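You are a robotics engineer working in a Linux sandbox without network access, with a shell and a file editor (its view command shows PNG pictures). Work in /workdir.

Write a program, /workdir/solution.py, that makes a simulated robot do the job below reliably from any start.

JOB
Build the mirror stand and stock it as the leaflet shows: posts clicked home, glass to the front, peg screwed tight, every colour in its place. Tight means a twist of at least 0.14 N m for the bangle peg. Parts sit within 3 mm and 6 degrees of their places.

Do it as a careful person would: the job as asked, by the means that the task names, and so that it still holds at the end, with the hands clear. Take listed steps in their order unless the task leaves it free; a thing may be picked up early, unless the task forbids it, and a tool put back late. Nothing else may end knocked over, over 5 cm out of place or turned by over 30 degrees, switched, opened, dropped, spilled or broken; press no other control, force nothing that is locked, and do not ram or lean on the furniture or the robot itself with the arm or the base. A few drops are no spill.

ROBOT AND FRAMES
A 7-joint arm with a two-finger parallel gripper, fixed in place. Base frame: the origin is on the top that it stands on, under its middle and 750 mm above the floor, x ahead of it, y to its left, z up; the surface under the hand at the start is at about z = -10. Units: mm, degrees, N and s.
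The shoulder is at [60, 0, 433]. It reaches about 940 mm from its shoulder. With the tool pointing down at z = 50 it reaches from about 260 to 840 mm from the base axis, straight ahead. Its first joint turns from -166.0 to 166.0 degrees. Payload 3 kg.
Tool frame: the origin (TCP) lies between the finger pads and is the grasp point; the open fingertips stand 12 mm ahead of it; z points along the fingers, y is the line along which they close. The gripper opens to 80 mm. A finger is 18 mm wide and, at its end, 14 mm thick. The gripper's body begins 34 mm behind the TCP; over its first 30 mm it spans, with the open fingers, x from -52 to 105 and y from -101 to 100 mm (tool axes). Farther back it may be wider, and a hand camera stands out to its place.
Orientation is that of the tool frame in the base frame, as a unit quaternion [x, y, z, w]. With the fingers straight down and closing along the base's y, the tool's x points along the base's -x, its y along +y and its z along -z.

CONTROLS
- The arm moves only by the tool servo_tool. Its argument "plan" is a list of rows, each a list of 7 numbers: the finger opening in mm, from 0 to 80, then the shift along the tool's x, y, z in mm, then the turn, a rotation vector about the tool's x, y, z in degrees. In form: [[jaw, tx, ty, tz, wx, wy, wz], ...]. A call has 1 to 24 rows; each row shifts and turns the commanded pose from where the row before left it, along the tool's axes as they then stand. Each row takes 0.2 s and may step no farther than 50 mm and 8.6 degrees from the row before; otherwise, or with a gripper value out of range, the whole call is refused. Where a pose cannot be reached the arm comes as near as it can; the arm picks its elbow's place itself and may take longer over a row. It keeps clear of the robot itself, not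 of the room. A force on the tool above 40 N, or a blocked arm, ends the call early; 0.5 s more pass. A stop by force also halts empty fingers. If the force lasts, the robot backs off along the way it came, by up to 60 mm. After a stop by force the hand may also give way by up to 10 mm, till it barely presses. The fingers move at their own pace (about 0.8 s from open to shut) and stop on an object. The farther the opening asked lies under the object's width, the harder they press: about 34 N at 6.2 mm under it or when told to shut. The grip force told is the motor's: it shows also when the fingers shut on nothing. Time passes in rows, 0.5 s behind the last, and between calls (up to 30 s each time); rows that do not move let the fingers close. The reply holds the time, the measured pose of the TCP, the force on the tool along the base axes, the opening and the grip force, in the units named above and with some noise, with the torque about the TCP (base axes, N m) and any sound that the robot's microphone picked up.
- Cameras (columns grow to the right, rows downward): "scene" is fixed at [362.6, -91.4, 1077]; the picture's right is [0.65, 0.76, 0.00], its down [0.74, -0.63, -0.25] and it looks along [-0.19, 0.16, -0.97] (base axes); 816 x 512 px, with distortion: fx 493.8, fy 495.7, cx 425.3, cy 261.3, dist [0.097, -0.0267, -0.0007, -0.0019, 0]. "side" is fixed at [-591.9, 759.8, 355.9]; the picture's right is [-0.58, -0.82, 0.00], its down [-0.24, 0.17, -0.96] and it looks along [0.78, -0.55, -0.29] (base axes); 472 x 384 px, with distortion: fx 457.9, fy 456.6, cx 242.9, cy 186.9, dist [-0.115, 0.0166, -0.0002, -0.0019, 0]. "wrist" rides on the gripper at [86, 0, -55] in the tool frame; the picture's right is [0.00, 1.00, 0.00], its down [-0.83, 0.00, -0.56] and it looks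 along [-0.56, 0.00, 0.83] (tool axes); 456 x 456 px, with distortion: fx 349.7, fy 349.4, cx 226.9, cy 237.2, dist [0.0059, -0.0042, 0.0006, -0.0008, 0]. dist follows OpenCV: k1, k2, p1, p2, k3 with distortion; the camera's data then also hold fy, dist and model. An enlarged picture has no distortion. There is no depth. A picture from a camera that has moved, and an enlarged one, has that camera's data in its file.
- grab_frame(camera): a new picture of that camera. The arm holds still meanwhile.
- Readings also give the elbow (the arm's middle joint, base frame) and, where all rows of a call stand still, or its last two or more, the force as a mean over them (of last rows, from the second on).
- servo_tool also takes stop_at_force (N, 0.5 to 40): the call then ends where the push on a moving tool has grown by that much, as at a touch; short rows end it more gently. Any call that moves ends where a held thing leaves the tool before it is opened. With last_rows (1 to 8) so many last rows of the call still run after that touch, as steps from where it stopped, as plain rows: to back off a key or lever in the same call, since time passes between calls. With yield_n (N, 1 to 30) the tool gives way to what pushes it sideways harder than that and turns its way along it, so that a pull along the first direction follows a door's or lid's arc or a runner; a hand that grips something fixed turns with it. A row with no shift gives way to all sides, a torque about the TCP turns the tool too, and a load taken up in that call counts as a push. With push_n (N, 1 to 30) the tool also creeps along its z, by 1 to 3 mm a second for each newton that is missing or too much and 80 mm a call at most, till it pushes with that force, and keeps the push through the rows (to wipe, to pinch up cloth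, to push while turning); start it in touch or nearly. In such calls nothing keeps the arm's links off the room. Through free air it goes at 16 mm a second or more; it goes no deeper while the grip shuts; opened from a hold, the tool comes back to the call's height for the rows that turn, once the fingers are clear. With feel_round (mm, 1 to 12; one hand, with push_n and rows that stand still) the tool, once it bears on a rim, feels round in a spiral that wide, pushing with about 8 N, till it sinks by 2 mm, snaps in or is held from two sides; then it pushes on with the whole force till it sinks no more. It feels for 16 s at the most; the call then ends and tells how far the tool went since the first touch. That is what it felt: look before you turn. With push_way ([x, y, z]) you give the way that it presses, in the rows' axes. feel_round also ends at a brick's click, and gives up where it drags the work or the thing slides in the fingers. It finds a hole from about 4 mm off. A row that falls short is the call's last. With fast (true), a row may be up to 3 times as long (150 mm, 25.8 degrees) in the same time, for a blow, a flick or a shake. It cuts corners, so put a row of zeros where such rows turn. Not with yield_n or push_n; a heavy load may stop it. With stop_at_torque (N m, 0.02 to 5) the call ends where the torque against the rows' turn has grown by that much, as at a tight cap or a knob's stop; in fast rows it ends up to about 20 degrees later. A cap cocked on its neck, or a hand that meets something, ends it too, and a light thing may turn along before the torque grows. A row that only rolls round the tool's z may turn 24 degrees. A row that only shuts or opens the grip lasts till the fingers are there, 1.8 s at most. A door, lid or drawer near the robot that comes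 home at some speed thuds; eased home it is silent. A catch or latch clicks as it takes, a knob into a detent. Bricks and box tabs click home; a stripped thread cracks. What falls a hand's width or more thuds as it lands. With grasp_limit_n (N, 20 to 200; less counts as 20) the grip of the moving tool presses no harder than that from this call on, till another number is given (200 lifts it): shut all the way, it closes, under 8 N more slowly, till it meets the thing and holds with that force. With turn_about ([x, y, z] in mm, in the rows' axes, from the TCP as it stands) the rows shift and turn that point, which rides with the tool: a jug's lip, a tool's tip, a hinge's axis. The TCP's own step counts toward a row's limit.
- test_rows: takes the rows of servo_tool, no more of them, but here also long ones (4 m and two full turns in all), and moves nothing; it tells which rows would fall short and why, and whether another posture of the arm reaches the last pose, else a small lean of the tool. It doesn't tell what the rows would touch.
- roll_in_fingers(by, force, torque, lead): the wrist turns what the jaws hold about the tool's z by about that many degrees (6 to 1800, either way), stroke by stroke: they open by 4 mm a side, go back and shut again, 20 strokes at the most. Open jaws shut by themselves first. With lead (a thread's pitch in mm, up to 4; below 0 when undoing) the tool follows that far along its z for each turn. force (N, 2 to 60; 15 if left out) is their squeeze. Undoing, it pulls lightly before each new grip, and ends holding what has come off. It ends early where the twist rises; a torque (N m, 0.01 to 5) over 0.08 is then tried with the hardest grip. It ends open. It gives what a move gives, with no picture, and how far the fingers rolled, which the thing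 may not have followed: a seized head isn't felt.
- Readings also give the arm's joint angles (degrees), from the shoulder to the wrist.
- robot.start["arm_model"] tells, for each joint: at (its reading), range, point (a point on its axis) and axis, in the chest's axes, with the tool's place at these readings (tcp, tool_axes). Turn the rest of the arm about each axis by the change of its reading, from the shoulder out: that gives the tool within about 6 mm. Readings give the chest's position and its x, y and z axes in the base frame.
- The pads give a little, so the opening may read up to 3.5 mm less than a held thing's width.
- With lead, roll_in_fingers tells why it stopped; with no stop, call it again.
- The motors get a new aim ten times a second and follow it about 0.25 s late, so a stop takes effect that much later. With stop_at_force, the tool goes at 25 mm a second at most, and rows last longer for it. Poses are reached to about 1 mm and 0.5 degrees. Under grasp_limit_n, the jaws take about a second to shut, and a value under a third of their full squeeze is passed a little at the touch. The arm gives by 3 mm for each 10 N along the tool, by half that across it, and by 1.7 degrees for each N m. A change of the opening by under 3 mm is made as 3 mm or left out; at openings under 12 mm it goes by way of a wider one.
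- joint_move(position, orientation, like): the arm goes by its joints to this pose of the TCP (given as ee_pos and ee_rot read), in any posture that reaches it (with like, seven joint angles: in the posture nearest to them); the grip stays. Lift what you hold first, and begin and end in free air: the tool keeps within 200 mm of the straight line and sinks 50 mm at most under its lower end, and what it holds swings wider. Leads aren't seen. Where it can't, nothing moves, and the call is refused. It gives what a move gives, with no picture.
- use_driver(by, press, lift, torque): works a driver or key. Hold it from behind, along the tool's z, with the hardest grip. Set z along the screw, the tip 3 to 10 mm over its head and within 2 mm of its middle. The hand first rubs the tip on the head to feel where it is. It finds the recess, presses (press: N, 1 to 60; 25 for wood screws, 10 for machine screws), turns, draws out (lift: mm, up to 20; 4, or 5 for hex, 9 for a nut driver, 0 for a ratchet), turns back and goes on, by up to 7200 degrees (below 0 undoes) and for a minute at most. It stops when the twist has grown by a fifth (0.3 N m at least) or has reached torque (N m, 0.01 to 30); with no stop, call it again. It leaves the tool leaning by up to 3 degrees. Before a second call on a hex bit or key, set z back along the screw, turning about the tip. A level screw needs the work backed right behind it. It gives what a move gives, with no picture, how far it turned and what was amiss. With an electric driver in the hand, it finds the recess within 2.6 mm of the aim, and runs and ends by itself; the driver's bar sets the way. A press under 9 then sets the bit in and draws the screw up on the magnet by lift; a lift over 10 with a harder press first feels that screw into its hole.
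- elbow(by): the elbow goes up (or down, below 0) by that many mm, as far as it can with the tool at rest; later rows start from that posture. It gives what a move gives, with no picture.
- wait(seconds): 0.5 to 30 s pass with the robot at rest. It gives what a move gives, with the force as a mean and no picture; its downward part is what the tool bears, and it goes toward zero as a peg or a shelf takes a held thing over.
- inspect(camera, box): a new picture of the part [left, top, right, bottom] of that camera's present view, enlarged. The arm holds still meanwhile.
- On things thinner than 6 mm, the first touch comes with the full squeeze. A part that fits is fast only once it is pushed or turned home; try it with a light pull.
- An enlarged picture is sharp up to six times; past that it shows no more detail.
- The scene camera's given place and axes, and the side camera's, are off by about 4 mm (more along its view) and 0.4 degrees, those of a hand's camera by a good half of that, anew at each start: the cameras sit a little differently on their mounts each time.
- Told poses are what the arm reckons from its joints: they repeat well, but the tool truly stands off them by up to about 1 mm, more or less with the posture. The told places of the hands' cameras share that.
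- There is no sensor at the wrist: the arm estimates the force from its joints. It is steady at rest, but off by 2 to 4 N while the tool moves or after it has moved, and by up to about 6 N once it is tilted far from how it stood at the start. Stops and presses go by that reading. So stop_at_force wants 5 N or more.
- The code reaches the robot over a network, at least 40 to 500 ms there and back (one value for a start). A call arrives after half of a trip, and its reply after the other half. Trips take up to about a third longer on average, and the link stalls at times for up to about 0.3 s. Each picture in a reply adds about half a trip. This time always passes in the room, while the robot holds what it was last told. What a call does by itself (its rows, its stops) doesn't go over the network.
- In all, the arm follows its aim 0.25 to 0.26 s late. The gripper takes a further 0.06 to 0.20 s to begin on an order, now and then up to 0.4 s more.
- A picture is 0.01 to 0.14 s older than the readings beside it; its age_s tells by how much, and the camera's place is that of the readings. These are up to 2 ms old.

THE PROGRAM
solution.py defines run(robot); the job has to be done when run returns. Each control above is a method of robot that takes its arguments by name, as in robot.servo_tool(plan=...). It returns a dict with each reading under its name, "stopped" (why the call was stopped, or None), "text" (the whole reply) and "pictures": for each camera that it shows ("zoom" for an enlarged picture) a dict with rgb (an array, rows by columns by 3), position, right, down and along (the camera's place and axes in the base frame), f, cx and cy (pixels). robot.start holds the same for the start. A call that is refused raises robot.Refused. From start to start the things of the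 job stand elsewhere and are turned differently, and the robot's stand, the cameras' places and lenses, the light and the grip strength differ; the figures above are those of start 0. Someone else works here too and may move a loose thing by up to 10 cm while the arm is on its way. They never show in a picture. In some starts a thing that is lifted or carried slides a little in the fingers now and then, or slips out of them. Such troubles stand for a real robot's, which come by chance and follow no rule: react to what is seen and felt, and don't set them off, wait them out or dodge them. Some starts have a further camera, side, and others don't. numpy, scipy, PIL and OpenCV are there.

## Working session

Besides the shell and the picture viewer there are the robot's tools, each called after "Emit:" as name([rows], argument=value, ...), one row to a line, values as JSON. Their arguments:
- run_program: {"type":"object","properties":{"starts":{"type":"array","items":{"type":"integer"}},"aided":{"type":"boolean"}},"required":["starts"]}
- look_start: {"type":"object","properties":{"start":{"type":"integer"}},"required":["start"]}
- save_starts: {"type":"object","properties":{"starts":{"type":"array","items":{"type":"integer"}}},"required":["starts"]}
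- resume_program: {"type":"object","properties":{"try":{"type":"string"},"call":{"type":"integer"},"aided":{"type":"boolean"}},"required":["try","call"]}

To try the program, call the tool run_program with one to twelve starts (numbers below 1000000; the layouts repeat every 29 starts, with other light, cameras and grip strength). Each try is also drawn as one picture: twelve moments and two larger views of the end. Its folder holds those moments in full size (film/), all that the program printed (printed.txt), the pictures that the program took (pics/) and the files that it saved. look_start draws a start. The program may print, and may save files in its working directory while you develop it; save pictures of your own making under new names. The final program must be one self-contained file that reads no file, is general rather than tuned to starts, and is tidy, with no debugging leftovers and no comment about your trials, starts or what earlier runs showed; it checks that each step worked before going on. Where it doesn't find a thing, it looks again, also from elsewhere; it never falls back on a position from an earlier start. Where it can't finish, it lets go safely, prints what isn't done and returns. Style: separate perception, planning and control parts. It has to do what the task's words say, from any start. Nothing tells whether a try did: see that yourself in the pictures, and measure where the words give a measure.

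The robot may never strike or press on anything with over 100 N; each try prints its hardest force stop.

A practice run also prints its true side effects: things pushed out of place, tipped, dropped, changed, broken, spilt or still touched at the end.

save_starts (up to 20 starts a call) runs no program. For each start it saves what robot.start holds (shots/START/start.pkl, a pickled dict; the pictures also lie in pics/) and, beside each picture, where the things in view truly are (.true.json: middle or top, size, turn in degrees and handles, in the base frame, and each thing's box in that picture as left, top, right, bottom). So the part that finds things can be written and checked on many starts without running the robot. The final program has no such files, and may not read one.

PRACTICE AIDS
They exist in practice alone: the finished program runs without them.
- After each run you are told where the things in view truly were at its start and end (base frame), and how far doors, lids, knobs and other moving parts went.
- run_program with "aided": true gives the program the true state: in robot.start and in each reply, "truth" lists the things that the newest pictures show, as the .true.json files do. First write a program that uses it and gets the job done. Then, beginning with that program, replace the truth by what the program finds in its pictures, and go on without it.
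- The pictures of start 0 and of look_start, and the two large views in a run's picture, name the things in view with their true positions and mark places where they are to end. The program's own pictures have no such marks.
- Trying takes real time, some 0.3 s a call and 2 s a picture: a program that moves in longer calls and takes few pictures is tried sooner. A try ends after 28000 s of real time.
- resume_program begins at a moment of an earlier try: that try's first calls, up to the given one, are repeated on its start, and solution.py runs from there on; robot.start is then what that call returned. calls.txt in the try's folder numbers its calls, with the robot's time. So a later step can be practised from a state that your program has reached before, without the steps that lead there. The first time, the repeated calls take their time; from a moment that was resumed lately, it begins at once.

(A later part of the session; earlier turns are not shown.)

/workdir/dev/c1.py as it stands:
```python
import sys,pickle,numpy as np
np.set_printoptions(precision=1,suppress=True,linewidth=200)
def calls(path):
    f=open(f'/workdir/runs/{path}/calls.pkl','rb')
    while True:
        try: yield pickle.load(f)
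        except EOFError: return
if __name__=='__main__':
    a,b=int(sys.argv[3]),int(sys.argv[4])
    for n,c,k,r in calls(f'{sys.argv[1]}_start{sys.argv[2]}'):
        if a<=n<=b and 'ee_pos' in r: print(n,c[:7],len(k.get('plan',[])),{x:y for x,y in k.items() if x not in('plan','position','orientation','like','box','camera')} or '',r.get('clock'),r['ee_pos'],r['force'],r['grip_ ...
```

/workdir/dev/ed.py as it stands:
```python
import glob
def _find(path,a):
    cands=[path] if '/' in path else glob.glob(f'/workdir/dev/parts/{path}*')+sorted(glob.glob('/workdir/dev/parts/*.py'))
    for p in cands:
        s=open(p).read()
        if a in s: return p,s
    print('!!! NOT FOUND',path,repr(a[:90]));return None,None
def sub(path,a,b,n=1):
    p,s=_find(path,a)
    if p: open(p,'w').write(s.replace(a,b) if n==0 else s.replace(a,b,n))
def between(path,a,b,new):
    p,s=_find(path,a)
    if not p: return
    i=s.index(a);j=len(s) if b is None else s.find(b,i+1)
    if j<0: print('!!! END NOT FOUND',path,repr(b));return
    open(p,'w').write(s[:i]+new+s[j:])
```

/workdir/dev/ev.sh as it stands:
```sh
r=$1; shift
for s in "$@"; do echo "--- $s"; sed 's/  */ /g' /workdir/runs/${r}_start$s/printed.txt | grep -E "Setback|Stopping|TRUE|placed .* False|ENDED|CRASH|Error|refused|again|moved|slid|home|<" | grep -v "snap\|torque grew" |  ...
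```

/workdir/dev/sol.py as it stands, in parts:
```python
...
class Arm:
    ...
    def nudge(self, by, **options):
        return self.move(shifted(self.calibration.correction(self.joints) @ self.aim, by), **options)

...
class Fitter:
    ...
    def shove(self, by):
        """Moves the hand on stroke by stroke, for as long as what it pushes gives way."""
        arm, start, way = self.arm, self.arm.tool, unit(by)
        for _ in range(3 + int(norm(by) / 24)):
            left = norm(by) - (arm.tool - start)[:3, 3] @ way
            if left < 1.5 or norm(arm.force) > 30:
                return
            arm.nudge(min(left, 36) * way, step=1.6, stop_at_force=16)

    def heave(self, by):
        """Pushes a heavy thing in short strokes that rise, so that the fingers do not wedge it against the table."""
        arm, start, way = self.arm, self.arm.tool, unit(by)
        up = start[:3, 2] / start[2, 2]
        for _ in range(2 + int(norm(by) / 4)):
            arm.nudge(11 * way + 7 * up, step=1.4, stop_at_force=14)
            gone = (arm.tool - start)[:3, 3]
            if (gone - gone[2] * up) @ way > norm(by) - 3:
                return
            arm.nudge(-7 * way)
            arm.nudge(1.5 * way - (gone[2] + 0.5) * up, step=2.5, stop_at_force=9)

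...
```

Emit:
resume_program(try="038_start35", call=57)

```text
start 35: the program ran to its end; ended at 162 s after 25 calls; force stops 0; side effects: mirror base is still touched; picture: runs/044_start35/film.png
truly, at the start (base frame, mm): mirror middle [364.0, 380.0, 67.0], turned -91.0 degrees; top rail middle [95.0, 250.0, 5.0], turned -13.0 degrees; bangle middle [384.0, -314.0, 13.0], turned -92.0 degrees; lipstick rack middle [211.0, -211.0, 19.0], turned -92.0 degrees; brush holder middle [229.0, -322.0, 28.0], turned -92.0 degrees; red lipstick middle [272.0, -244.0, 41.0], turned -92.0 degrees; pink lipstick middle [276.0, -154.0, 41.0], turned -92.0 degrees; orange lipstick middle [298.0, -321.0, 41.0], turned -145.0 degrees; purple lipstick middle [274.0, -199.0, 41.0], turned -92.0 degrees; teal nail polish middle [335.0, -172.0, 38.0], turned -92.0 degrees; yellow nail polish middle [313.0, -224.0, 38.0], turned 83.0 degrees; black powder brush middle [539.0, -293.0, 11.0], turned -47.0 degrees; white blusher brush middle [398.0, -229.0, 67.0], turned -92.0 degrees; grooved post middle [265.0, 441.0, 79.0], turned -91.0 degrees; grooved post middle [264.0, 381.0, 79.0], turned -91.0 degrees; bangle peg middle [263.0, 311.0, 31.0], turned 89.0 degrees
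truly, at the end (base frame, mm): mirror middle [364.0, 380.0, 67.0], turned -91.0 degrees; top rail middle [95.0, 250.0, 5.0], turned -13.0 degrees; bangle middle [384.0, -314.0, 13.0], turned -92.0 degrees; lipstick rack middle [211.0, -211.0, 19.0], turned -92.0 degrees; brush holder middle [229.0, -322.0, 28.0], turned -92.0 degrees; red lipstick middle [272.0, -244.0, 41.0], turned -92.0 degrees; pink lipstick middle [276.0, -154.0, 41.0], turned -92.0 degrees; orange lipstick middle [298.0, -321.0, 41.0], turned -145.0 degrees; purple lipstick middle [274.0, -199.0, 41.0], turned -92.0 degrees; teal nail polish middle [335.0, -172.0, 38.0], turned -92.0 degrees; yellow nail polish middle [313.0, -224.0, 38.0], turned 83.0 degrees; black powder brush middle [539.0, -293.0, 11.0], turned -47.0 degrees; white blusher brush middle [398.0, -229.0, 67.0], turned -92.0 degrees; grooved post middle [265.0, 441.0, 79.0], turned -91.0 degrees; grooved post middle [264.0, 381.0, 79.0], turned -91.0 degrees; bangle peg middle [263.0, 311.0, 31.0], turned 89.0 degrees
12.6 6.6 F -4 -1  | 5.6 6.5 F -1 -1  | 5.0 -0.5 F -2 -1 
13.6 5.9 F -2 -0  the force on the tool changed by as much as was ask | 6.8 5.0 F -1 -1  | 6.7 -1.2 F -1 0 
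16.5 5.2 F -9 1  | 12.9 5.5 F -2 -1  | 11.8 -0.6 F -2 0 
20.6 6.1 F -11 1  | 18.6 6.2 F -1 -1  | 17.8 -0.3 F -2 0 
27.2 7.0 F -11 5  | 23.1 6.9 F -1 0  | 22.3 -0.4 F -1 1 
32.1 6.2 F -9 3  | 28.3 6.4 F -1 -1  | 27.1 -1.2 F -1 -1 
36.5 5.8 F -3 1  the force on the tool changed by as much as was ask | 30.4 4.2 F -0 -1  | 29.1 -1.5 F -0 -0 
39.6 5.1 F -9 0  | 35.5 5.5 F -0 -2  | 35.2 -0.8 F -1 -2 
45.5 6.9 F -8 0  |
```

```bash
cd /workdir/dev; python3 - <<'EOF'
from ed import *
sub('64',"arm.nudge(11 * way + 7 * up, step=1.4, stop_at_force=14)","arm.nudge(11 * way + 7 * up, step=1.4, stop_at_force=20)")
sub('64',"arm.nudge(min(left, 36) * way, step=1.6, stop_at_force=16)","arm.nudge(min(left, 36) * way, step=1.6, stop_at_force=20)")
EOF
cat parts/34_finder.py parts/52_plan2.py
```

```text
CERTAIN, SURE, LIKELY = 0.66, 0.57, 0.45  # scores of a sighting
LEVEL, TILTED = (3, 3, 0.3, 0.1, 0.1, 6), (3, 3, 3, 3, 3, 6)  # how far a first guess may be off


class Finder:
    """Looks for one shape in some views, by its colours and its edges."""

    STEP = 4.0

    def __init__(self, views, shape, own=None, blinds=Boxes(), seat=None):
        self.views, self.shape, self.own, self.blinds, self.seat = views, shape, own, blinds, seat

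    @classmethod
    def of(cls, part, views, world):
        return cls(views, part.kind.shape, part.colour, world.solids(part).grown(-0.5), world.seat(part).T)

    def views_of(self, T, most=4):
        """The views that show a pose best."""
        points = apply(T, self.shape.edges.points[::5] * 0.9 + 0.1 * self.shape.heart)
        shares = np.array([view.sees(points + 2 * UP, self.blinds).mean() for view in self.views])
        worth = shares * [min(view.f / norm(points.mean(0) - view.eye), 1.5) for view in self.views]
        return [self.views[k] for k in np.argsort(-worth)[:most] if shares[k] > 0.3 and worth[k] > 0.5 * worth.max()]

    def settle(self, views, T, spread):
        """The score and the pose of the nearest fit."""
        T, fit = refine(views, self.shape, T, spread, 1.5 * self.STEP, self.blinds, 0.8)
        colour = colour_scores(views, self.shape, self.own, T, blinds=self.blinds)[0]
        seated = self.seat is not None and apart(T, self.seat)[0] < 6 and T[2, 2] > 0.9
        free = seated or box_clearance(self.shape.boxes, T, self.blinds)[0] > -4
        return free * (fit.strict_score + 0.2 * (colour - 0.8)) * ramp(colour, 0.05, 0.35), T

    def near(self, T, shifts, yaws, spread, tries=2):
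        """The best sighting among the shifts and turns of a pose."""
        views, guesses = self.views_of(T), []
        for S in spun(T, yaws, self.shape.heart) if views else ():
            scores = (edge_scores(views, self.shape, S, shifts, self.STEP, most=60)
                      * colour_scores(views, self.shape, self.own, S, shifts, spots=self.shape.spots[:30]) ** 0.5)
            guesses.append((scores.max(), shifted(S, shifts[scores.argmax()])))
        guesses = sorted(guesses, key=lambda guess: -guess[0])[:tries]
        sightings = [self.settle(self.views_of(S) or views, S, spread) for score, S in guesses if score > 0.15]
        return max(sightings, key=first, default=(0.0, None))

    def patches(self, T, radius, floor, possible):
        """Patches round a pose where the colour of the shape's heart shows, plainest first: a pose and shifts each."""
        shape, n = self.shape, int(radius / self.STEP)
        cells = np.stack([*np.mgrid[-n:n + 1, -n:n + 1], np.zeros((2 * n + 1,) * 2)], 2)
        shifts = self.STEP * cells.reshape(-1, 3)
        shifts[:, 2] = floor(apply(T, shape.heart) + shifts)
        if len(shape.spots):
            colour = shape.colours_at(shape.heart[None], self.own)[0]
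            spots = shape.spots[np.argsort(abs(norm(shape.spots - shape.heart) - 11))[:8]]
            points = apply(T, spots) + shifts[:, None]
            pixels = ((view, view.project(points)) for view in self.views)
            shown = np.sort([(sample(view.likeness(colour), uv) * view.inside(uv)).mean(1) for view, uv in pixels], 0)
        else:
            shown = np.sort([edge_scores([view], shape, T, shifts, self.STEP, most=30) for view in self.views], 0)
        shown = shown[-3:].mean(0)
        hopeful = np.flatnonzero(shown > 0.1)
        shown[hopeful] *= possible(apply(T, shape.heart) + shifts[hopeful])
        for _ in range(5):
            peak = shown.argmax()
            if shown[peak] < 0.15:
                return
            away = norm((shifts - shifts[peak])[:, :2])
            reach = np.clip(norm(shape.edges.points - shape.heart).max(), 30, 110)
            labels = ndimage.label(((shown > 0.45 * shown[peak]) & (away < reach)).reshape(cells.shape[:2]))[0]
            patch = ndimage.binary_dilation(labels == labels.flat[peak], iterations=2).ravel()
            yield shifted(T, shifts[peak]), shifts[patch] - shifts[peak]
            shown[patch] = 0


def yaw_steps(shape, T, span):
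    """Turns about the upright that are fine enough to search for a shape."""
    count = np.radians(span) * max(level_reach(shape, T), 35) / (1.5 * Finder.STEP)
    return np.linspace(0, span, 1 + int(count), endpoint=False)


def come_to_rest(finder, world, attitude, score, T):
    """A sighting checked against what bears the part: it rests level, unless a rim is under it."""
    shape, fixtures = finder.shape, world.fixtures()
    middle = shape.edges.points.mean(0)
    level = pose(yaw=yaw_of(T @ inv(attitude))) @ attitude
    level = raised(shifted(level, (apply(T, middle) - apply(level, middle)) * (1, 1, 0)), world.floor(apply(T, [middle]))[0])
    options = [(score - 0.12, T), finder.settle(finder.views_of(T) or finder.views, level, LEVEL)]
    if box_clearance(shape.boxes, level, fixtures)[0] < -2.5:
        again = finder.near(raised(level, 5), disc_grid(level_reach(shape, T) / 2, 3), np.arange(-4, 5, 2), TILTED, 3)
        options += [(score - 0.03, T) for score, T in ((score, T), again) if score]
    return max(((score * ramp(box_clearance(shape.boxes, T, fixtures)[0], -16, -4), T) for score, T in options), key=first)


def sightings(views, world, part, centre, radius):
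    """Scores and poses at which a part may be: in its stands, then at rest within a radius of a point."""
    kind = part.kind
    finder = Finder.of(part, views, world)
    homes = [finder.seat] * part.taken + world.stands(part)
    at_home = [finder.near(home, disc_grid(4, 2), (0,), (1.5, 1.5, 0.3, 0.8, 0.8, 1.5)) for home in homes]
    for score, T in sorted(at_home, key=first, reverse=True):
        yield 1.15 * score, T
    for attitude in kind.attitudes:
        start = shifted(attitude, (centre - apply(attitude, kind.shape.heart)) * (1, 1, 0))
        span = (0 if kind.round else kind.turns.step) if attitude[2, 2] > 0.9 else 360
        for T, shifts in finder.patches(start, radius, world.floor, lambda points: finder.blinds.distance(points) > 0):
            score, T = finder.near(T, shifts, yaw_steps(kind.shape, T, span), TILTED)
            if score > 0.25:
                score, T = come_to_rest(finder, world, attitude, score, T)
                yield score * part.credit(T) - 0.03 * (attitude is not kind.attitudes[0]), T


def locate(views, world, part, centre, radius):
    """The first certain sighting of a part, or else the best."""
    best = (0.0, None)
    for sighting in sightings(views, world, part, centre, radius):
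        best = max(best, sighting, key=first)
        if best[0] > CERTAIN:
            break
    return best


def relocate(views, world, part, least=0.38):
    """A part's pose as the views show it near where it was: None if it is gone, the old one if they do not show the place."""
    finder = Finder.of(part, views, world)
    views = finder.views_of(part.T)
    if len(views) < 2:
        return part.T
    score, T = finder.settle(views, part.T, LEVEL)
    log('relocate', part.name, score, *apart(T, part.T))
    return T if score > least else None


def locate_leaflet(views, world):
    def behind_board(points):
        return apply(inv(world.board), points)[:, 1] > BOARD_HALF[1]

    finder = Finder(views, LEAFLET)
    found = [finder.near(T, shifts, np.arange(-15, 16, 3.0), (4, 4, 0, 0, 0, 3))
             for T, shifts in finder.patches(world.board @ LEAFLET_PLACE, 220, lambda points: 0.0, behind_board)]
    return max(found, key=first, default=(0.0, None))


def locate_tray(views, shape, rough, radius=66):
    finder = Finder([view.without_shading() for view in views], shape)
    return finder.near(rough, disc_grid(radius, Finder.STEP), np.arange(-12, 12.1, 1.2), (4, 4, 0, 0, 0, 2), 3)


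HOVER = 18.0  # height over a seat's entry at which a part is clear of it
BACK = 60.0  # the hand comes and goes this far in a straight line


class Station:
    """A grasp on a part at some place: the tool's pose, posture and opening, and where the empty hand is clear."""

    def __init__(self, grasp, tool, height, opening, way, q, cost):
        self.grasp, self.tool, self.height, self.opening, self.q, self.cost = grasp, tool, height, opening, q, cost
        self.clear = shifted(tool, way * BACK)


def swept_clearance(moving, poses, by, fixed, enough=3.0):
    stops = np.concatenate([shifted(poses, by * t) for t in (0.12, 0.3, 0.52, 0.76, 1)])
    return box_clearance(moving, stops, fixed, enough).reshape(5, -1).min(0)


def finger_room(tools, width, seat, taking, own, others, fixtures):
    """For each tool pose the best height over the seat and finger opening, with a cost."""
    best = np.tile([np.inf, 0, 0], (len(tools), 1))
    spares = (9, 6, 4, 2.8) if taking else (5, 2.8)
    openings = [min(80, max(14, width + 2 * spare)) for spare in spares]
    fit = [box_clearance(finger_boxes(opening), tools, own, 2.0) > 0.2 for opening in openings]
    for height in np.unique(np.append(np.arange(0, seat.sink, 2.0), seat.sink)):
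        at = shifted(tools, UP * height)
        palm = np.zeros(len(at))
        hopeful = best[:, 0] > height / 12 + 0.15
        palm[hopeful] = box_clearance(PALM, at[hopeful], others, 12.0)
        for spare, opening, fits in zip(spares, openings, fit):
            cost = 1.5 * ramp(palm, 12, 2) ** 2 + height / 12 + (6 / spare ** 2 if taking else 0.3 / spare)
            k = np.flatnonzero((palm > 2) & fits & (cost < best[:, 0]))
            fingers = finger_boxes(opening, width)
            gap, fixed = (box_clearance(fingers, at[k], boxes, 5.0) for boxes in (others, fixtures))
            cost = cost[k] + 0.8 * ramp(gap, 4, 0.5) ** 2 + ramp(fixed - gap, 0, 3)
            better = (gap > 0.5) & (cost < best[k, 0])
            best[k[better]] = np.column_stack([cost[better], np.tile((height, opening), (better.sum(), 1))])
    return best.T


def free_ways(tools, hand, own, others):
    """For each tool pose a direction in which the hand gets clear; NaN where there is none."""
    ways = np.full((len(tools), 3), np.nan)
    for up in (0, 1, 100, -0.3):
        k = np.flatnonzero(np.isnan(ways[:, 0]))
        way = unit(up * UP - tools[k, :3, 2])
        free = ((swept_clearance(hand, tools[k], way * BACK, others) > 0.5)
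                & (swept_clearance(hand, tools[k], way * BACK, own) > -0.5))
        ways[k[free]] = way[free]
    return ways


def stations(world, part, seat, options, taking):
    """The grasps with which a part can be taken from a seat, or let go there."""
    obstacles = world.obstacles(part)
    others = (obstacles + STAND).within(seat.T[:3, 3], 400)
    own = part.kind.shape.boxes.at(seat.T)
    found = []
    if swept_clearance(own, [pose()], UP * (seat.entry + HOVER), STAND)[0] < 2:
        return found
    if part.T is None:  # it is in the hand, so the fingers are known to fit it
        own = own.grown(-1.9)
    for width in {g.width for g in options}:
        group = np.array([g for g in options if g.width == width])
        tools = np.array([seat.T @ g.T for g in group])
        k = (tools[:, 2, 2] < 0.15) & (abs(tools[:, 2, 1]) < 0.4)
        group, tools = group[k], tools[k]
        costs, heights, openings = finger_room(tools, width, seat, taking, own, others, world.fixtures() + STAND)
        for opening in np.unique(openings[np.isfinite(costs)]):
            k = np.flatnonzero(np.isfinite(costs) & (openings == opening))
            at, rise = shifted(tools[k], UP * heights[k, None]), UP * (seat.entry + HOVER - heights[k, None])
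            ways = free_ways(at, PALM + finger_boxes(opening), own, others)
            free = ~np.isnan(ways[:, 0]) & (swept_clearance(PALM + finger_boxes(width), at, rise, others) > 0.5)
            if free.any():
                k, at, rise, ways = k[free], at[free], rise[free], ways[free]
                q, extra = postures_through(at, (ways * BACK, rise), obstacles)
                extra += costs[k] + 3 * abs(at[:, 2, 1]) + [g.cost / 2 + world.mistrust(T) for g, T in zip(group[k], at)]
                found += [Station(*row) for row in zip(group[k], at, heights[k], openings[k], ways, q, extra)
                          if np.isfinite(row[-1])]
    return found


def postures_through(tools, shifts, obstacles):
    """Postures at the tool poses from which the arm can also go by each of the shifts, and their costs."""
    ends = [tools] + [shifted(tools, by) for by in shifts]
    best, cost = np.full((len(tools), 7), np.nan), np.full(len(tools), np.inf)
    k = np.arange(len(tools))
    for lead in ends:
        seed, least = postures(lead[k], obstacles)
        k, seed, least = k[np.isfinite(least)], seed[np.isfinite(least)], least[np.isfinite(least)]
        if len(k):
            qs = [solve_joints(end[k], seed) for end in ends]
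            trial = np.max([least] + [np.where(arm_clearance(q, obstacles) > 5, posture_cost(q), np.inf) for q in qs], 0)
            better = trial < cost[k]
            best[k[better]], cost[k[better]] = qs[0][better], trial[better]
            k = k[trial > least + 1]
        if not len(k):
            break
    return best, cost


def cheapest_pair(takes, gives):
    cheapest = {s.grasp.family: s for s in sorted(gives, key=lambda s: -s.cost)}
    pairs = [(a.cost + cheapest[a.grasp.family].cost, a, cheapest[a.grasp.family])
             for a in takes if a.grasp.family in cheapest]
    return min(pairs, key=first, default=(np.inf, None, None))


def related(kind, found):
    families = {s.grasp.family for s in found}
    return [g for g in kind.grasps if g.family in families]


def present_seat(world, part, T):
    """The seat that a part at T has to be lifted out of; it cannot lie lower than what bears it."""
    depth, points = world.depth_in_seat(part, T), apply(T, part.kind.shape.edges.points)
    sunk = 0.0 if depth else np.clip((world.floor(points) - points[:, 2]).max(), 0, 2.5)
    return Seat(raised(T, sunk), depth or part.kind.stand * (T[2, 2] > 0.9))


def free_places(world, part, attitudes, near):
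    """Seats on the table, tray or board where a part has room, handiest first."""
    places = [world.parts_tray @ pose(x, y) for x in (-70, 0, 70) for y in (-48, 0, 48)]
    places += [world.board @ pose(x, y, -BOARD_THICKNESS) for x in range(-550, 551, 100) for y in (-125, -215, -305)]
    places += [world.board @ pose(x, y) for x, y in ((-50, 12), (10, 12), (135, 20), (-140, 48), (0, 30))]
    places = np.array([T @ A for T in places for A in attitudes])
    room = box_clearance(part.kind.shape.boxes, shifted(places, 12 * UP), world.obstacles(part) + STAND)
    level = box_clearance(part.kind.shape.boxes.grown(1.0), shifted(places, 3.5 * UP), world.fixtures())
    places = sorted(places[(room > 9) & (level > 0) & world.over_table(places[:, :3, 3])],
                    key=lambda T: abs(norm(T[:2, 3] - SHOULDER[:2]) - 430) + 0.3 * apart(T, near)[0])
    return [Seat(T, 0.0, 1.0) for T in places]


def resting_places(world, part, near):
    """Seats where a part can be stood upright in order to take it anew."""
    if part.kind.stand:
        taken = np.array([p.T[:3, 3] for p in world.parts.values() if p is not part and p.T is not None])
        return [Seat(T, part.kind.stand, part.kind.stand - 18) for T in world.stands(part) if norm(taken - T[:3, 3]).min() > 15]
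    return free_places(world, part, [pose(yaw=a) for a in ((0,) if part.kind.round else (0, 45, 90, 135))], near)[:12]


DETOUR = 5.0  # the cost of setting a part down on its way


def plan_transfer(world, part, T, seat, gives):
    """How to take a part at T, and where to let go: at its seat, or first upright at a resting place."""
    kind = part.kind
    takes = stations(world, part, present_seat(world, part, T), kind.grasps, True)
    best = (*cheapest_pair(takes, gives), seat)
    if takes and gives:
        least = DETOUR + min(s.cost for s in takes) + min(s.cost for s in gives)
        for rest in resting_places(world, part, T) if best[0] > least + 1.5 else ():
            cost, take, give = cheapest_pair(takes, stations(world, part, rest, related(kind, takes), False))
            if cost + DETOUR < best[0]:
                cost += DETOUR + cheapest_pair(stations(world, part, rest, related(kind, gives), True), gives)[0]
                best = min(best, (cost, take, give, rest), key=first)
            if best[0] < least + 2.5:
                break
    return best, takes


def roll_range(tool, q, obstacles):
    """How far the hand is free to roll back and forth about its axis."""
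    hand, limits = PALM + finger_boxes(56), []
    for angles in np.outer((-1, 1), np.arange(0, 121, 5.0)):
        free = box_clearance(hand, [tool @ pose(yaw=a) for a in angles], obstacles + STAND, 8.0) > 6
        free &= (q[6] + angles > JOINT_RANGE[6, 0] + 5) & (q[6] + angles < JOINT_RANGE[6, 1] - 5)
        limits.append(angles[max(np.cumprod(free).sum() - 1, 0)])
    return limits


def giving_stations(world, part, seat, options):
    """The stations at a seat; at a thread the hand has to stand along it and have room for its strokes."""
    if not seat.threaded:
        return stations(world, part, seat, options, False)
    found = stations(world, part, seat, [g for g in options if g.lean < 3 and norm(g.T[:2, 3]) < 3], False)
    obstacles = world.obstacles(part).within(seat.T[:3, 3], 300)
    for station in found:
        station.cost += 100 / max(np.ptp(roll_range(station.tool, station.q, obstacles)), 1)
    return found


def plan_release(world, part, grasp, seat):
    """The best station at which a part can be let go as it is held, or None."""
    options = [Grasp(pose(yaw=a) @ grasp.T, grasp.width) for a in part.kind.turns]
    return min(giving_stations(world, part, seat, options), key=lambda station: station.cost, default=None)


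def plan_move(world, part):
    """The next move that brings a part toward its seat: (cost, station to take, station to give, seat)."""
    seat = world.seat(part)
    gives = giving_stations(world, part, seat, part.kind.grasps)
    best, takes = plan_transfer(world, part, part.T, seat, gives)
    if takes and gives and best[0] > 3 * DETOUR and part.T[2, 2] < 0.5:
        lying = shifted(part.T, -part.middle)
        lying = raised(lying, -part.kind.shape.edges.at(lying).points[:, 2].min())
        for rest in free_places(world, part, [pose(yaw=a) @ lying for a in range(0, 360, 60)], part.T)[:18]:
            cost, take, give = cheapest_pair(takes, stations(world, part, rest, related(part.kind, takes), False))
            if cost + DETOUR < best[0]:
                cost += DETOUR + plan_transfer(world, part, rest.T, seat, gives)[0][0]
                if cost < best[0]:
                    return cost, take, give, rest
    return best


ROOMY = 18.0  # the gap kept on the way from place to place
ABOVE_LOOSE_THINGS = 140.0  # and the height over the table


def joint_line(a, b, step=3.0):
    return np.linspace(a, b, 2 + int(abs(b - a).max() / step))


def exits(q, each_gap):
    """Paths that lead from a posture up into free air, each with a cost; the plainest ones come first."""
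    tool = arm_frames(q)[0, 7]
    out = unit((tool[:3, 3] - SHOULDER) * (1, 1, 0))
    side, back = np.cross(UP, out), -tool[:3, 2]
    least = np.minimum(4.0, each_gap(q) - 0.7)
    lengths = np.append([7, 14], np.arange(25.0, 330, 20))
    ways = [UP, UP + back, UP + 0.4 * out, UP - out, UP + side, UP - side, back, UP + out, UP - 3 * out,
            UP + 3 * side, UP - 3 * side, UP + 3 * out]
    for n, (lean, way) in enumerate(itertools.product((0, 0.15, -0.15), ways)):
        tools = np.array([turn(*side * lean * d) @ tool for d in lengths])
        tools[:, :3, 3] = tool[:3, 3] + unit(way) * lengths[:, None]
        path = np.vstack([q, solve_joints(tools, q)])
        gaps = each_gap(path)
        reached = np.cumprod((gaps > least).all(0) & (abs(np.diff(path, axis=0, prepend=q[None])).max(1) < 30))
        gap = gaps.min(0)
        found = [(lengths[k - 1] + 10 * n, path[:k + 1]) for k in (4, 6, 8, 11, 14, 18) if reached[k] and gap[k] > ROOMY]
        if n == 0 and gap[0] > ROOMY:
            found.insert(0, (0.0, path[:1]))
        for cost, path in found[::-2]:
            heading = yaw_of(shifted(arm_frames(path[-1])[0, 7], -SHOULDER), 3)
            high = np.array([np.clip(heading, -150, 110), -12, 0, 128, 0, 64, path[-1, 6]])
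            onward = joint_line(path[-1], high)
            if each_gap(onward).min() > ROOMY:
                found.append((cost + 400, np.vstack([path, onward])))
        yield found


def wander(ups, downs, gaps):
    """Lets two sets of paths grow toward random postures till two of them join; None if they do not."""
    random, sides = np.random.default_rng(0), (ups, downs)
    ends = np.array([ups[0][0], downs[0][0]])
    least = min(10, gaps(ups[-1][-1])[0] - 0.7, gaps(downs[-1][-1])[0] - 0.7)

    def grow(paths, toward):
        path = min(paths, key=lambda path: norm(path[-1] - toward))
        line = joint_line(path[-1], toward, 1.5)
        free = np.cumprod(gaps(line) > least).sum()
        paths.append(np.vstack([path, line if free == len(line) else line[:2 * free // 3]]))
        return free == len(line)

    for n in range(300):
        between = random.uniform(*np.sort(ends, 0)) - (0, 25, 0, 15, 0, -20, 0)
        grow(sides[n % 2], np.clip(between + random.normal(0, 25, 7), *(JOINT_RANGE + (8, -8)).T))
        if grow(sides[1 - n % 2], sides[n % 2][-1][-1]):
            return np.vstack([ups[-1], downs[-1][::-1]])
    return None


def plan_path(world, start, goal, hand, load):
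    """Joint angles from one posture to another that keep the arm, the hand and its load clear of everything."""
    obstacles = world.obstacles()
    corners = (hand + load).corners()

    def each_gap(path):
        tools = arm_frames(np.nan_to_num(path))[:, 7]
        pairs = itertools.product((hand, load), (obstacles, STAND + TRUNK))
        return np.array([box_clearance(moving, tools, fixed) for moving, fixed in pairs] + [arm_clearance(path, obstacles)])

    def gaps(path):
        return each_gap(path).min(0)

    def passable(path):
        tools = arm_frames(path)[:, 7]
        if norm(apply(tools[0], corners) - apply(tools[-1], corners)).max() < 40 and len(path) < 8:
            gap = gaps(path)
            return gap.min() > min(10, gap[0] - 1, gap[-1] - 1)
        lowest = (tools[:, 2, :3] @ corners.T + tools[:, 2, 3:]).min()
        return lowest > world.table + ABOVE_LOOSE_THINGS and gaps(path[::4]).min() > ROOMY and gaps(path).min() > ROOMY

    if passable(joint_line(start, goal)):
        return joint_line(start, goal)
    ups, downs = [], []
    for new_ups, new_downs in zip(exits(start, each_gap), exits(goal, each_gap)):
        pairs = [*itertools.product(new_ups, downs + new_downs), *itertools.product(ups, new_downs)]
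        for (_, up), (_, down) in sorted(pairs, key=lambda pair: pair[0][0] + pair[1][0]):
            across = joint_line(up[-1], down[-1])
            if passable(across):
                return np.vstack([up, across, down[::-1]])
        ups, downs = ups + new_ups, downs + new_downs
    return wander([path for _, path in ups] or [start[None]], [path for _, path in downs] or [goal[None]], gaps)


def comes_through(world, q, tools, planned):
    """Whether the arm, led by its tool alone, stays clear and ends in a posture about as good as the planned one."""
    path = [q]
    for tool in tools:
        path.append(solve_joints(tool[None], path[-1])[0])
    gaps = arm_clearance(np.array(path), world.obstacles())
    return gaps.min() > min(3, gaps[0] - 1) and posture_cost(path[-1]) < posture_cost(planned) + 1.2


def legs(world, path, load):
    """Splits a path into short swings by the joints and stretches where it is too tight for those."""
    tools = arm_frames(path)[:, 7]
    roomy = box_clearance(load, tools, world.obstacles() + STAND + TRUNK) > ROOMY

    def swings(a, b):
        share = np.append(0, np.cumsum(norm(np.diff(path[a:b + 1], axis=0))))[:, None]
        straight = arm_frames(path[a] + share / max(share[-1, 0], 1e-9) * (path[b] - path[a]))[:, 7]
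        stray = abs((straight - tools[a:b + 1]) * (100, 100, 100, 1)).max()
        return roomy[a:b + 1].all() and stray < 6 and abs(path[b] - path[a]).max() < 42

    a = 0
    while a < len(path) - 1:
        b, swing = a + 1, swings(a, a + 1)
        while b < len(path) - 1 and (swings(a, b + 1) if swing else not swings(b, b + 1)):
            b += 1
        yield path[a:b + 1], swing
        a = b


def plan_view(world, now, points, distance, earlier=(), slant=20.0, load=Boxes(), ignore=()):
    """A posture from which the wrist camera sees the points, unlike the earlier camera poses."""
    target = points.mean(0)
    obstacles = world.obstacles()
    options = [(tilt, d, pose(*target, yaw) @ DOWN @ turn(y=34 - tilt) @ CAMERA @ pose(z=-d))
               for yaw in range(0, 360, 20) for tilt in (-15, 0, 15, 30, 42) for d in distance * np.array([1, 1.3])]
    cameras = np.array([C for _, _, C in options])
    cameras[:, :3, 3] = target - cameras[:, :3, 2] * np.array([d for _, d, _ in options])[:, None]
    tools = cameras @ inv(CAMERA)
    q, cost = postures(tools, obstacles, 25.0)
    cost[box_clearance(PALM + finger_boxes(80) + load, tools, obstacles + STAND, 40.0) < 35] = np.inf
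    cost += [abs(tilt - slant) / 25 + 3 * (d / distance - 1) for tilt, d, _ in options]
    blinds = world.obstacles(*ignore).grown(-1.0) + STAND + TRUNK
    for k in np.flatnonzero(np.isfinite(cost)):
        cost[k] += 5 * blinds.hide(points, cameras[k, :3, 3]).mean() + abs(q[k] - now).max() / 150 + world.mistrust(tools[k])
        cost[k] += sum(3 * ramp(norm(rotvec(inv(C) @ cameras[k])), 80, 0)
                       + 2 * ramp(angle_between(C[:3, 2], cameras[k, :3, 2]), 30, 0) for C in earlier)
    return q[cost.argmin()] if np.isfinite(cost.min()) else None
```

```bash
cd /workdir/dev; sed -n 275,506p parts/20_kit.py
```

```text
        self.grasps = list(itertools.compress(ways_to_hold, clear))
        self.round = symmetry == 0
        self.turns = range(0, 360, symmetry or 15)
        self.middle = np.array([0, 0, height / 2])
        spins = np.array([pose(yaw=a) for a in self.turns])
        for grasp in self.grasps:  # grasps that the symmetry makes alike share a family
            grasp.family = min(T.tobytes() for T in np.rint(100 * spins @ grasp.T + 0.01).astype(int))

    def aligned(self, T, like):
        """Of the poses that look the same as T, the one nearest to another."""
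        D = inv(T) @ like
        yaw = np.degrees(np.arctan2(D[1, 0] - D[0, 1], D[0, 0] + D[1, 1]))
        return T @ pose(yaw=yaw if self.round else yaw - wrap(yaw, self.turns.step))

    def misfit(self, T, wanted):
        """How far a part's middle is from where it is wanted, and by what angle it is off."""
        middle = pose(*self.middle)
        return apart(T @ middle, self.aligned(wanted, T) @ middle)


UPRIGHT, ON_SIDE, ON_BACK = pose(), turn(y=90), turn(x=90)
HALVES, CROSSWISE, QUARTERS, ALL_ROUND = (0, 180), (90, 270), (0, 90, 180, 270), range(0, 360, 15)
LEANS, FLAT = (0, 7, 14, 22, 30, 40, 50), (70, 90, 110, 130)

POST = Kind(post_shape(), PIN_TOP, 180, (ON_SIDE, ON_BACK), grasps([(0, 0, 122, 0)], HALVES, LEANS, 22)
            + grasps([(0, 0, 122, 3)], CROSSWISE, LEANS, 22)
            + grasps([(0, 0, z, 8 - z / 30) for z in np.linspace(17, 133, 7)], QUARTERS, (26, 35, 50, *FLAT, 145, 154), 22, 0, 6.5),
            POST_STAND_HEIGHT)
MIRROR = Kind(mirror_shape(), 124, 360, (),
              grasps([(x, 0, z, abs(x - 15) / 10 + (z - 102) / 30) for x in (0, -15, 15, 30) for z in (102, 113)],
                     HALVES, (0, 10, 20, 25, 30, 35), 6), MIRROR_STAND_HEIGHT)
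RAIL = Kind(rail_shape(), 12, 180, (UPRIGHT, ON_BACK),
            grasps([(x, 0, z, abs(x - 25) / 15 + (z - 6) / 10) for x in (0, -25, 25, -70, 70) for z in (6, 10.5)],
                   HALVES, LEANS + (56,), 22))
PEG = Kind(peg_shape(), 52, 0, (UPRIGHT, ON_SIDE), grasps([(0, 0, 30, 0)], ALL_ROUND, (0, 35, 40, 45, 50), 39)
           + grasps([(0, 0, 24, -2)], ALL_ROUND, FLAT, 39) + by_ends(52, ALL_ROUND))
HOLDER = Kind(holder_shape(), 45, 180, (UPRIGHT, ON_SIDE, ON_BACK),
              grasps([(x, 0, z, abs(x) / 15 + (z - 36) / 10) for x in (0, -15, 15, -30, 30) for z in (36, 44)],
                     CROSSWISE, LEANS + (60,), 36))
RACK = Kind(rack_shape(), 28, 180, (UPRIGHT, ON_BACK),
            grasps([(x, 0, z, abs(x) / 20 + (z - 22) / 10) for x in (0, -20, 20, -40, 40, -58, 58) for z in (22, 28)],
                   HALVES, LEANS, 36)
            + [grasp for x, wall in ((0, 13.4), (-33, 13.4), (33, 13.4), (-63.65, 8.7), (63.65, 8.7))
               for z, leans in ((22, (0,)), (28, (0, 5)), (30.5, (0, 8, 14)))
               for grasp in grasps([(0, x, z, abs(x) / 20 + (z - 22) / 3)], CROSSWISE, leans, wall)])
LIPSTICK = Kind(lipstick_shape(), 72, 90, (UPRIGHT, ON_SIDE),
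                grasps([(0, 0, 62, 0), (0, 0, 68, 0.3)], QUARTERS, LEANS, 19) + by_ends(72, QUARTERS)
                + grasps([(0, 0, z, 6 - z / 20) for z in (10, 28, 46, 64)], QUARTERS, (35, 50) + FLAT, 19, depth=7))
POLISH = Kind(polish_shape(), 66, 0, (UPRIGHT, ON_SIDE),
              grasps([(0, 0, 57, 0)], ALL_ROUND, (0, 45), 14) + grasps([(0, 0, 57, 2)], ALL_ROUND, (11, 20, 32, 70, 90), 14)
              + grasps([(0, 0, 19, 6)], ALL_ROUND, (45, 90, 130), 28) + by_ends(66, ALL_ROUND))
BANGLE = Kind(bangle_shape(), 16, 0, (UPRIGHT,),
              grasps([(0, 0, 12, 0), (0, 0, 15, 0.4), (0, 0, 20, 3)], ALL_ROUND, (0, 15, 30, 45), 60))
BY_HANDLE = (grasps([(0, 0, z, abs(z - 75) / 30) for z in (80, 65, 50)], ALL_ROUND, (45,), 13)
             + grasps([(0, 0, z, abs(z - 75) / 30 - 2) for z in range(45, 81, 7)], ALL_ROUND, (90,), 13)
             + grasps([(0, 0, 70, 0.2)], ALL_ROUND, (110, 130), 13)
             + [grasp for lean in (90, 110, 130)  # the thin end lies so low that only the fingertips get at it
                for grasp in grasps([(0, 0, z, -z / 30) for z in (10, 20, 35)], ALL_ROUND, (lean,), 11, depth=lean / 10 - 2)])
POWDER_BRUSH = Kind(brush_shape(16), 123, 0, (turn(y=84.5),), by_bristles(30) + BY_HANDLE, BRUSH_STAND_HEIGHT)
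BLUSHER_BRUSH = Kind(brush_shape(11), 123, 0, (turn(y=87),), by_bristles(20) + BY_HANDLE, BRUSH_STAND_HEIGHT)

for way in MIRROR.grasps:  # the camera should see past the mirror's end, down to its lower corner
    way.cost += 4 * (abs((way.T @ CAMERA)[0, 3]) < 90)
for way in POST.grasps + LIPSTICK.grasps + POLISH.grasps + POWDER_BRUSH.grasps + BLUSHER_BRUSH.grasps:
    way.cost += 4 * ramp(norm((way.T @ CAMERA)[:2, 3]), 55, 20)  # and it should see slim things from their side

KINDS = {"first post": POST, "second post": POST, "mirror": MIRROR, "top rail": RAIL, "bangle peg": PEG,
         "brush holder": HOLDER, "lipstick rack": RACK, **dict.fromkeys(SOCKETS, LIPSTICK),
         **dict.fromkeys(WELLS, POLISH), "bangle": BANGLE,
         "black powder brush": POWDER_BRUSH, "white blusher brush": BLUSHER_BRUSH}


class Seat:
    """A place for a part: its pose there, how far above it starts to enter, and how far it may be left to sink."""

    def __init__(self, T, entry=0.0, sink=0.0, press=8.0, threaded=False):
        self.T, self.entry, self.sink, self.press, self.threaded = T, entry, sink, press, threaded
        self.final = False

    def on(self, board):
        seat = copy.copy(self)
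        seat.T, seat.final = board @ self.T, True
        return seat


SEATS = {  # in the board's frame
    "first post": Seat(pose(*MORTISES[1], 0.5 - TENON), TENON, press=30),
    "second post": Seat(pose(*MORTISES[0], 0.5 - TENON), TENON, press=30),
    "mirror": Seat(pose(0, 55, 0.5), POST_TOP - TENON, press=12),
    "top rail": Seat(pose(0, 55, POST_TOP - TENON), PIN_TOP - POST_TOP, press=20),
    "bangle peg": Seat(pose(*STUD, STUD_COLLAR), STUD_HEIGHT - STUD_COLLAR, threaded=True),
    "brush holder": Seat(pose(*HOLDER_POCKET, -POCKET_DEPTH), POCKET_DEPTH, 6),
    "lipstick rack": Seat(pose(*RACK_POCKET, -POCKET_DEPTH), POCKET_DEPTH, 9),
    **{name: Seat(pose(*RACK_POCKET) @ pose(x, 0, 28 - POCKET_DEPTH - SOCKET_DEPTH), SOCKET_DEPTH, 17)
       for name, x in SOCKETS.items()},
    **{name: Seat(pose(*xy, -POCKET_DEPTH), POCKET_DEPTH, 6) for name, xy in WELLS.items()},
    "bangle": Seat(pose(*STUD), 52, 12),
    **{name: Seat(pose(*HOLDER_POCKET) @ pose(0, y, 45 - POCKET_DEPTH - BRUSH_HOLE_DEPTH), BRUSH_HOLE_DEPTH, 26)
       for name, y in BRUSH_HOLES.items()}}
STEPS = (("first post", "second post"), ("mirror",), ("top rail",), ("bangle peg",), ("lipstick rack", "brush holder"),
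         tuple(SOCKETS), ("yellow nail polish", "teal nail polish", "bangle"), tuple(BRUSH_HOLES))


class Part:
    def __init__(self, name):
        self.name, self.kind, self.colour = name, KINDS[name], name.split()[0]
        self.T = None  # where it is, if known and not in the hand
        self.last_place = None  # round where to look for it otherwise
        self.taken = self.placed = False
        self.missed_at = []  # places where a close look did not show it

    def credit(self, T):
        """How far a sighting is to be believed."""
        return 0.75 ** sum(norm(apply(T, self.kind.middle) - place) < 25 for place in self.missed_at)

    def lose(self):
        self.last_place, self.T, self.placed = self.middle, None, False

    @property
    def middle(self):
        return apply(self.T, self.kind.middle)


class World:
    """Where everything is, as far as it has been seen."""

    def __init__(self):
        self.room = self.board = self.parts_tray = self.stock_tray = self.leaflet = None
        self.parts = {name: Part(name) for name in KINDS}
        self.mishaps = []  # tool poses at which something did not work

    @property
    def table(self):
        return self.board[2, 3] - BOARD_THICKNESS

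    def seat(self, part):
        return SEATS[part.name].on(self.board)

    def depth_in_seat(self, part, T):
        """How far a part at T has entered its seat; 0 if it is elsewhere."""
        seat = self.seat(part)
        off = apply(inv(seat.T), T[:3, 3])
        return max(0.0, seat.entry - off[2]) * (norm(off[:2]) < 4.5 and part.kind.misfit(T, seat.T)[1] < 10)

    def stands(self, part):
        """The poses that a part would have in the stands on the trays."""
        places = {POST: POST_STANDS, RAIL: [RAIL_STAND], MIRROR: [(*MIRROR_STAND, 0, yaw) for yaw in HALVES]}
        return ([self.parts_tray @ pose(*place) for place in places.get(part.kind, ())]
                + [self.stock_tray @ pose(*xy) for xy in BRUSH_STANDS.values() if part.name in BRUSH_STANDS])

    @property
    def tops(self):
        return (self.parts_tray, TRAY_HALF), (self.stock_tray, TRAY_HALF), (self.board, BOARD_HALF)

    def floor(self, points):
        """The height of the table, tray or board under each point."""
        z = np.full(len(points), self.table)
        for T, half in self.tops:
            z[(abs(apply(inv(T), points)[:, :2]) < half).all(1)] = max(T[2, 3], self.table)
        return z

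    def riders(self, T):
        """A thing's pose and, for a tray or the board, the poses of the parts on it."""
        return [T] + [part.T for top, half in self.tops if top is T for part in self.parts.values()
                      if part.T is not None and (abs(apply(inv(T), part.middle)[:2]) < half).all()]

    def slide(self, T, motion):
        for rider in self.riders(T):
            rider[:] = motion @ rider

    @contextlib.contextmanager
    def supposing(self, T, motion):
        """The world as it would be with the thing at a pose slid along."""
        before = [(rider, rider.copy()) for rider in self.riders(T)]
        self.slide(T, motion)
        yield
        for rider, place in before:
            rider[:] = place

    @contextlib.contextmanager
    def without(self, poses):
        """The world as it would be with the things at some poses gone."""
        with contextlib.ExitStack() as stack:
            for T in poses:
                stack.enter_context(self.supposing(T, pose(z=-2000)))
            yield

    def mistrust(self, tool):
        """The cost of a tool pose for being like those that did not work."""
        return sum(4 * ramp(norm(np.divide(apart(tool, T), (60, 60))), 1, 0) for T in self.mishaps)

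    def move_board(self, T):
        for part in self.parts.values():
            if part.placed:
                part.T = T @ inv(self.board) @ part.T
        self.board = T

    def over_table(self, points):
        """Which points lie within the spread of things that stand on the table."""
        feet = [apply(T, np.array([(x, y, 0) for x in (-1, 1) for y in (-1, 1)]) * (*TRAY_HALF, 0))
                for T in (self.parts_tray, self.stock_tray, pose())]
        feet += [] if self.leaflet is None else [LEAFLET.boxes.at(self.leaflet).corners()[:8]]
        hull = cv2.convexHull(np.vstack(feet)[:, :2].astype(np.float32))
        return np.array([cv2.pointPolygonTest(hull, (float(x), float(y)), False) > 0 for x, y, _ in points])

    def fixtures(self):
        if self.board is None:
            return Boxes()
        if self.leaflet is None:
            leaflet = LEAFLET.boxes.grown((140, 35, 10)).at(self.board @ LEAFLET_PLACE)
        else:
            leaflet = LEAFLET.boxes.at(self.leaflet)
        return (ROOM.at(raised(self.room, self.table - self.room[2, 3])) + BOARD.boxes.at(self.board) + leaflet
                + PARTS_TRAY.boxes.at(self.parts_tray) + STOCK_TRAY.boxes.at(self.stock_tray))

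    def assembly(self):
        """The shape of the board with what is fixed on it."""
        fixed = [(p.kind.shape, SEATS[p.name].T) for p in self.parts.values() if p.placed and p.kind in (POST, RACK, HOLDER)]
        return Shape(sum((shape.edges.at(T) for shape, T in fixed), BOARD.edges),
                     sum((shape.boxes.at(T) for shape, T in fixed), BOARD.boxes))

    def loose_on_board(self):
        loose = [p for p in self.parts.values() if p.placed and p.kind not in (POST, RACK, HOLDER)]
        return sum((p.kind.shape.boxes.at(p.T) for p in loose), Boxes())

    def solids(self, *but):
        """The boxes of the parts whose places are known."""
        known = [p for p in self.parts.values() if p.T is not None and p not in but]
        return sum((p.kind.shape.boxes.at(p.T) for p in known), Boxes())

    def obstacles(self, *but):
        return self.solids(*but) + self.fixtures()
```

```bash
cd /workdir/dev; W=150 bash ev.sh 038 0 | grep -v "force on the tool" | head -40; python3 c1.py 038 0 170 182 | cut -c1-170
```

```text
--- 0
[78] slid [32.35 26.28 2.65] [28.81 23.22 0. ] [4.67 3.76 0. ] [-0.3 -1.8 -0.6] 40.0
[92] board again 0.85 [-4.05 -3.32 -0. ] -0.23
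[144] TRUE SLIDE grooved post [ 1.37 0.44 -3.21]
Setback: the mirror cannot be put there as it is held
[170] TRUE SLIDE mirror [2.62 0.82 0.41]
[175] TRUE SLIDE mirror [ 4.43 -0.29 -0.11]
[209] TRUE SLIDE mirror [-1.95 0.44 -1.8 ]
Setback: the mirror does not go into its place
[418] pressed home -9.23
Setback: the mirror is not where it was
Setback: the mirror is not to be found
Setback: the mirror is not to be found
Setback: the mirror is not to be found
Setback: the mirror is not to be found
Setback: the mirror is not where it was
[1271] tray moved 0.49 45.56 0.11
[1271] tray moved 0.65 58.42 0.2
[1290] tray moved 0.68 58.01 0.18
[1301] tray moved 0.54 47.17 0.05
Setback: the mirror is not to be found
Setback: the mirror is not to be found
Setback: the mirror is not to be found
ENDED 
170 servo_t 7  327.9 [76.0, 466.1, 146.8] [-0.3, 0.3, 9.5] 5.8   
173 servo_t 7  334.1 [77.6, 462.2, 144.1] [-2.1, 0.0, 7.6] 5.8   
175 servo_t 1  336.5 [77.4, 465.7, 141.6] [-2.8, 2.8, 24.1] 5.8   
176 servo_t 1  337.9 [77.6, 465.7, 140.1] [0.0, -0.1, 0.6] 5.8  stopped in row 1: the force on the tool passed its limit at 44 N (the  
177 servo_t 1  339.2 [77.7, 465.4, 140.0] [0.6, 1.1, 26.6] 5.8   
178 servo_t 17 {'stop_at_force': 12.0} 341.3 [78.1, 465.7, 140.1] [-0.8, -0.9, 2.9] 5.8  stopped in row 5: the force on the tool changed by as much as was aske 
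179 servo_t 1  342.5 [77.7, 465.5, 140.1] [-1.2, 0.6, 17.0] 5.8   
180 servo_t 1  343.8 [77.7, 465.1, 140.0] [-0.3, 4.2, 33.1] 5.8   
181 servo_t 1  345.1 [78.8, 464.2, 140.0] [0.9, 0.9, 3.3] 5.8  stopped in row 1: the force on the tool passed its limit at 61 N (the  
182 servo_t 17 {'stop_at_force': 12.0} 347.1 [78.4, 465.4, 140.3] [0.4, -0.1, -0.2] 5.8  stopped in row 5: the force on the tool changed by as much as was aske 
```

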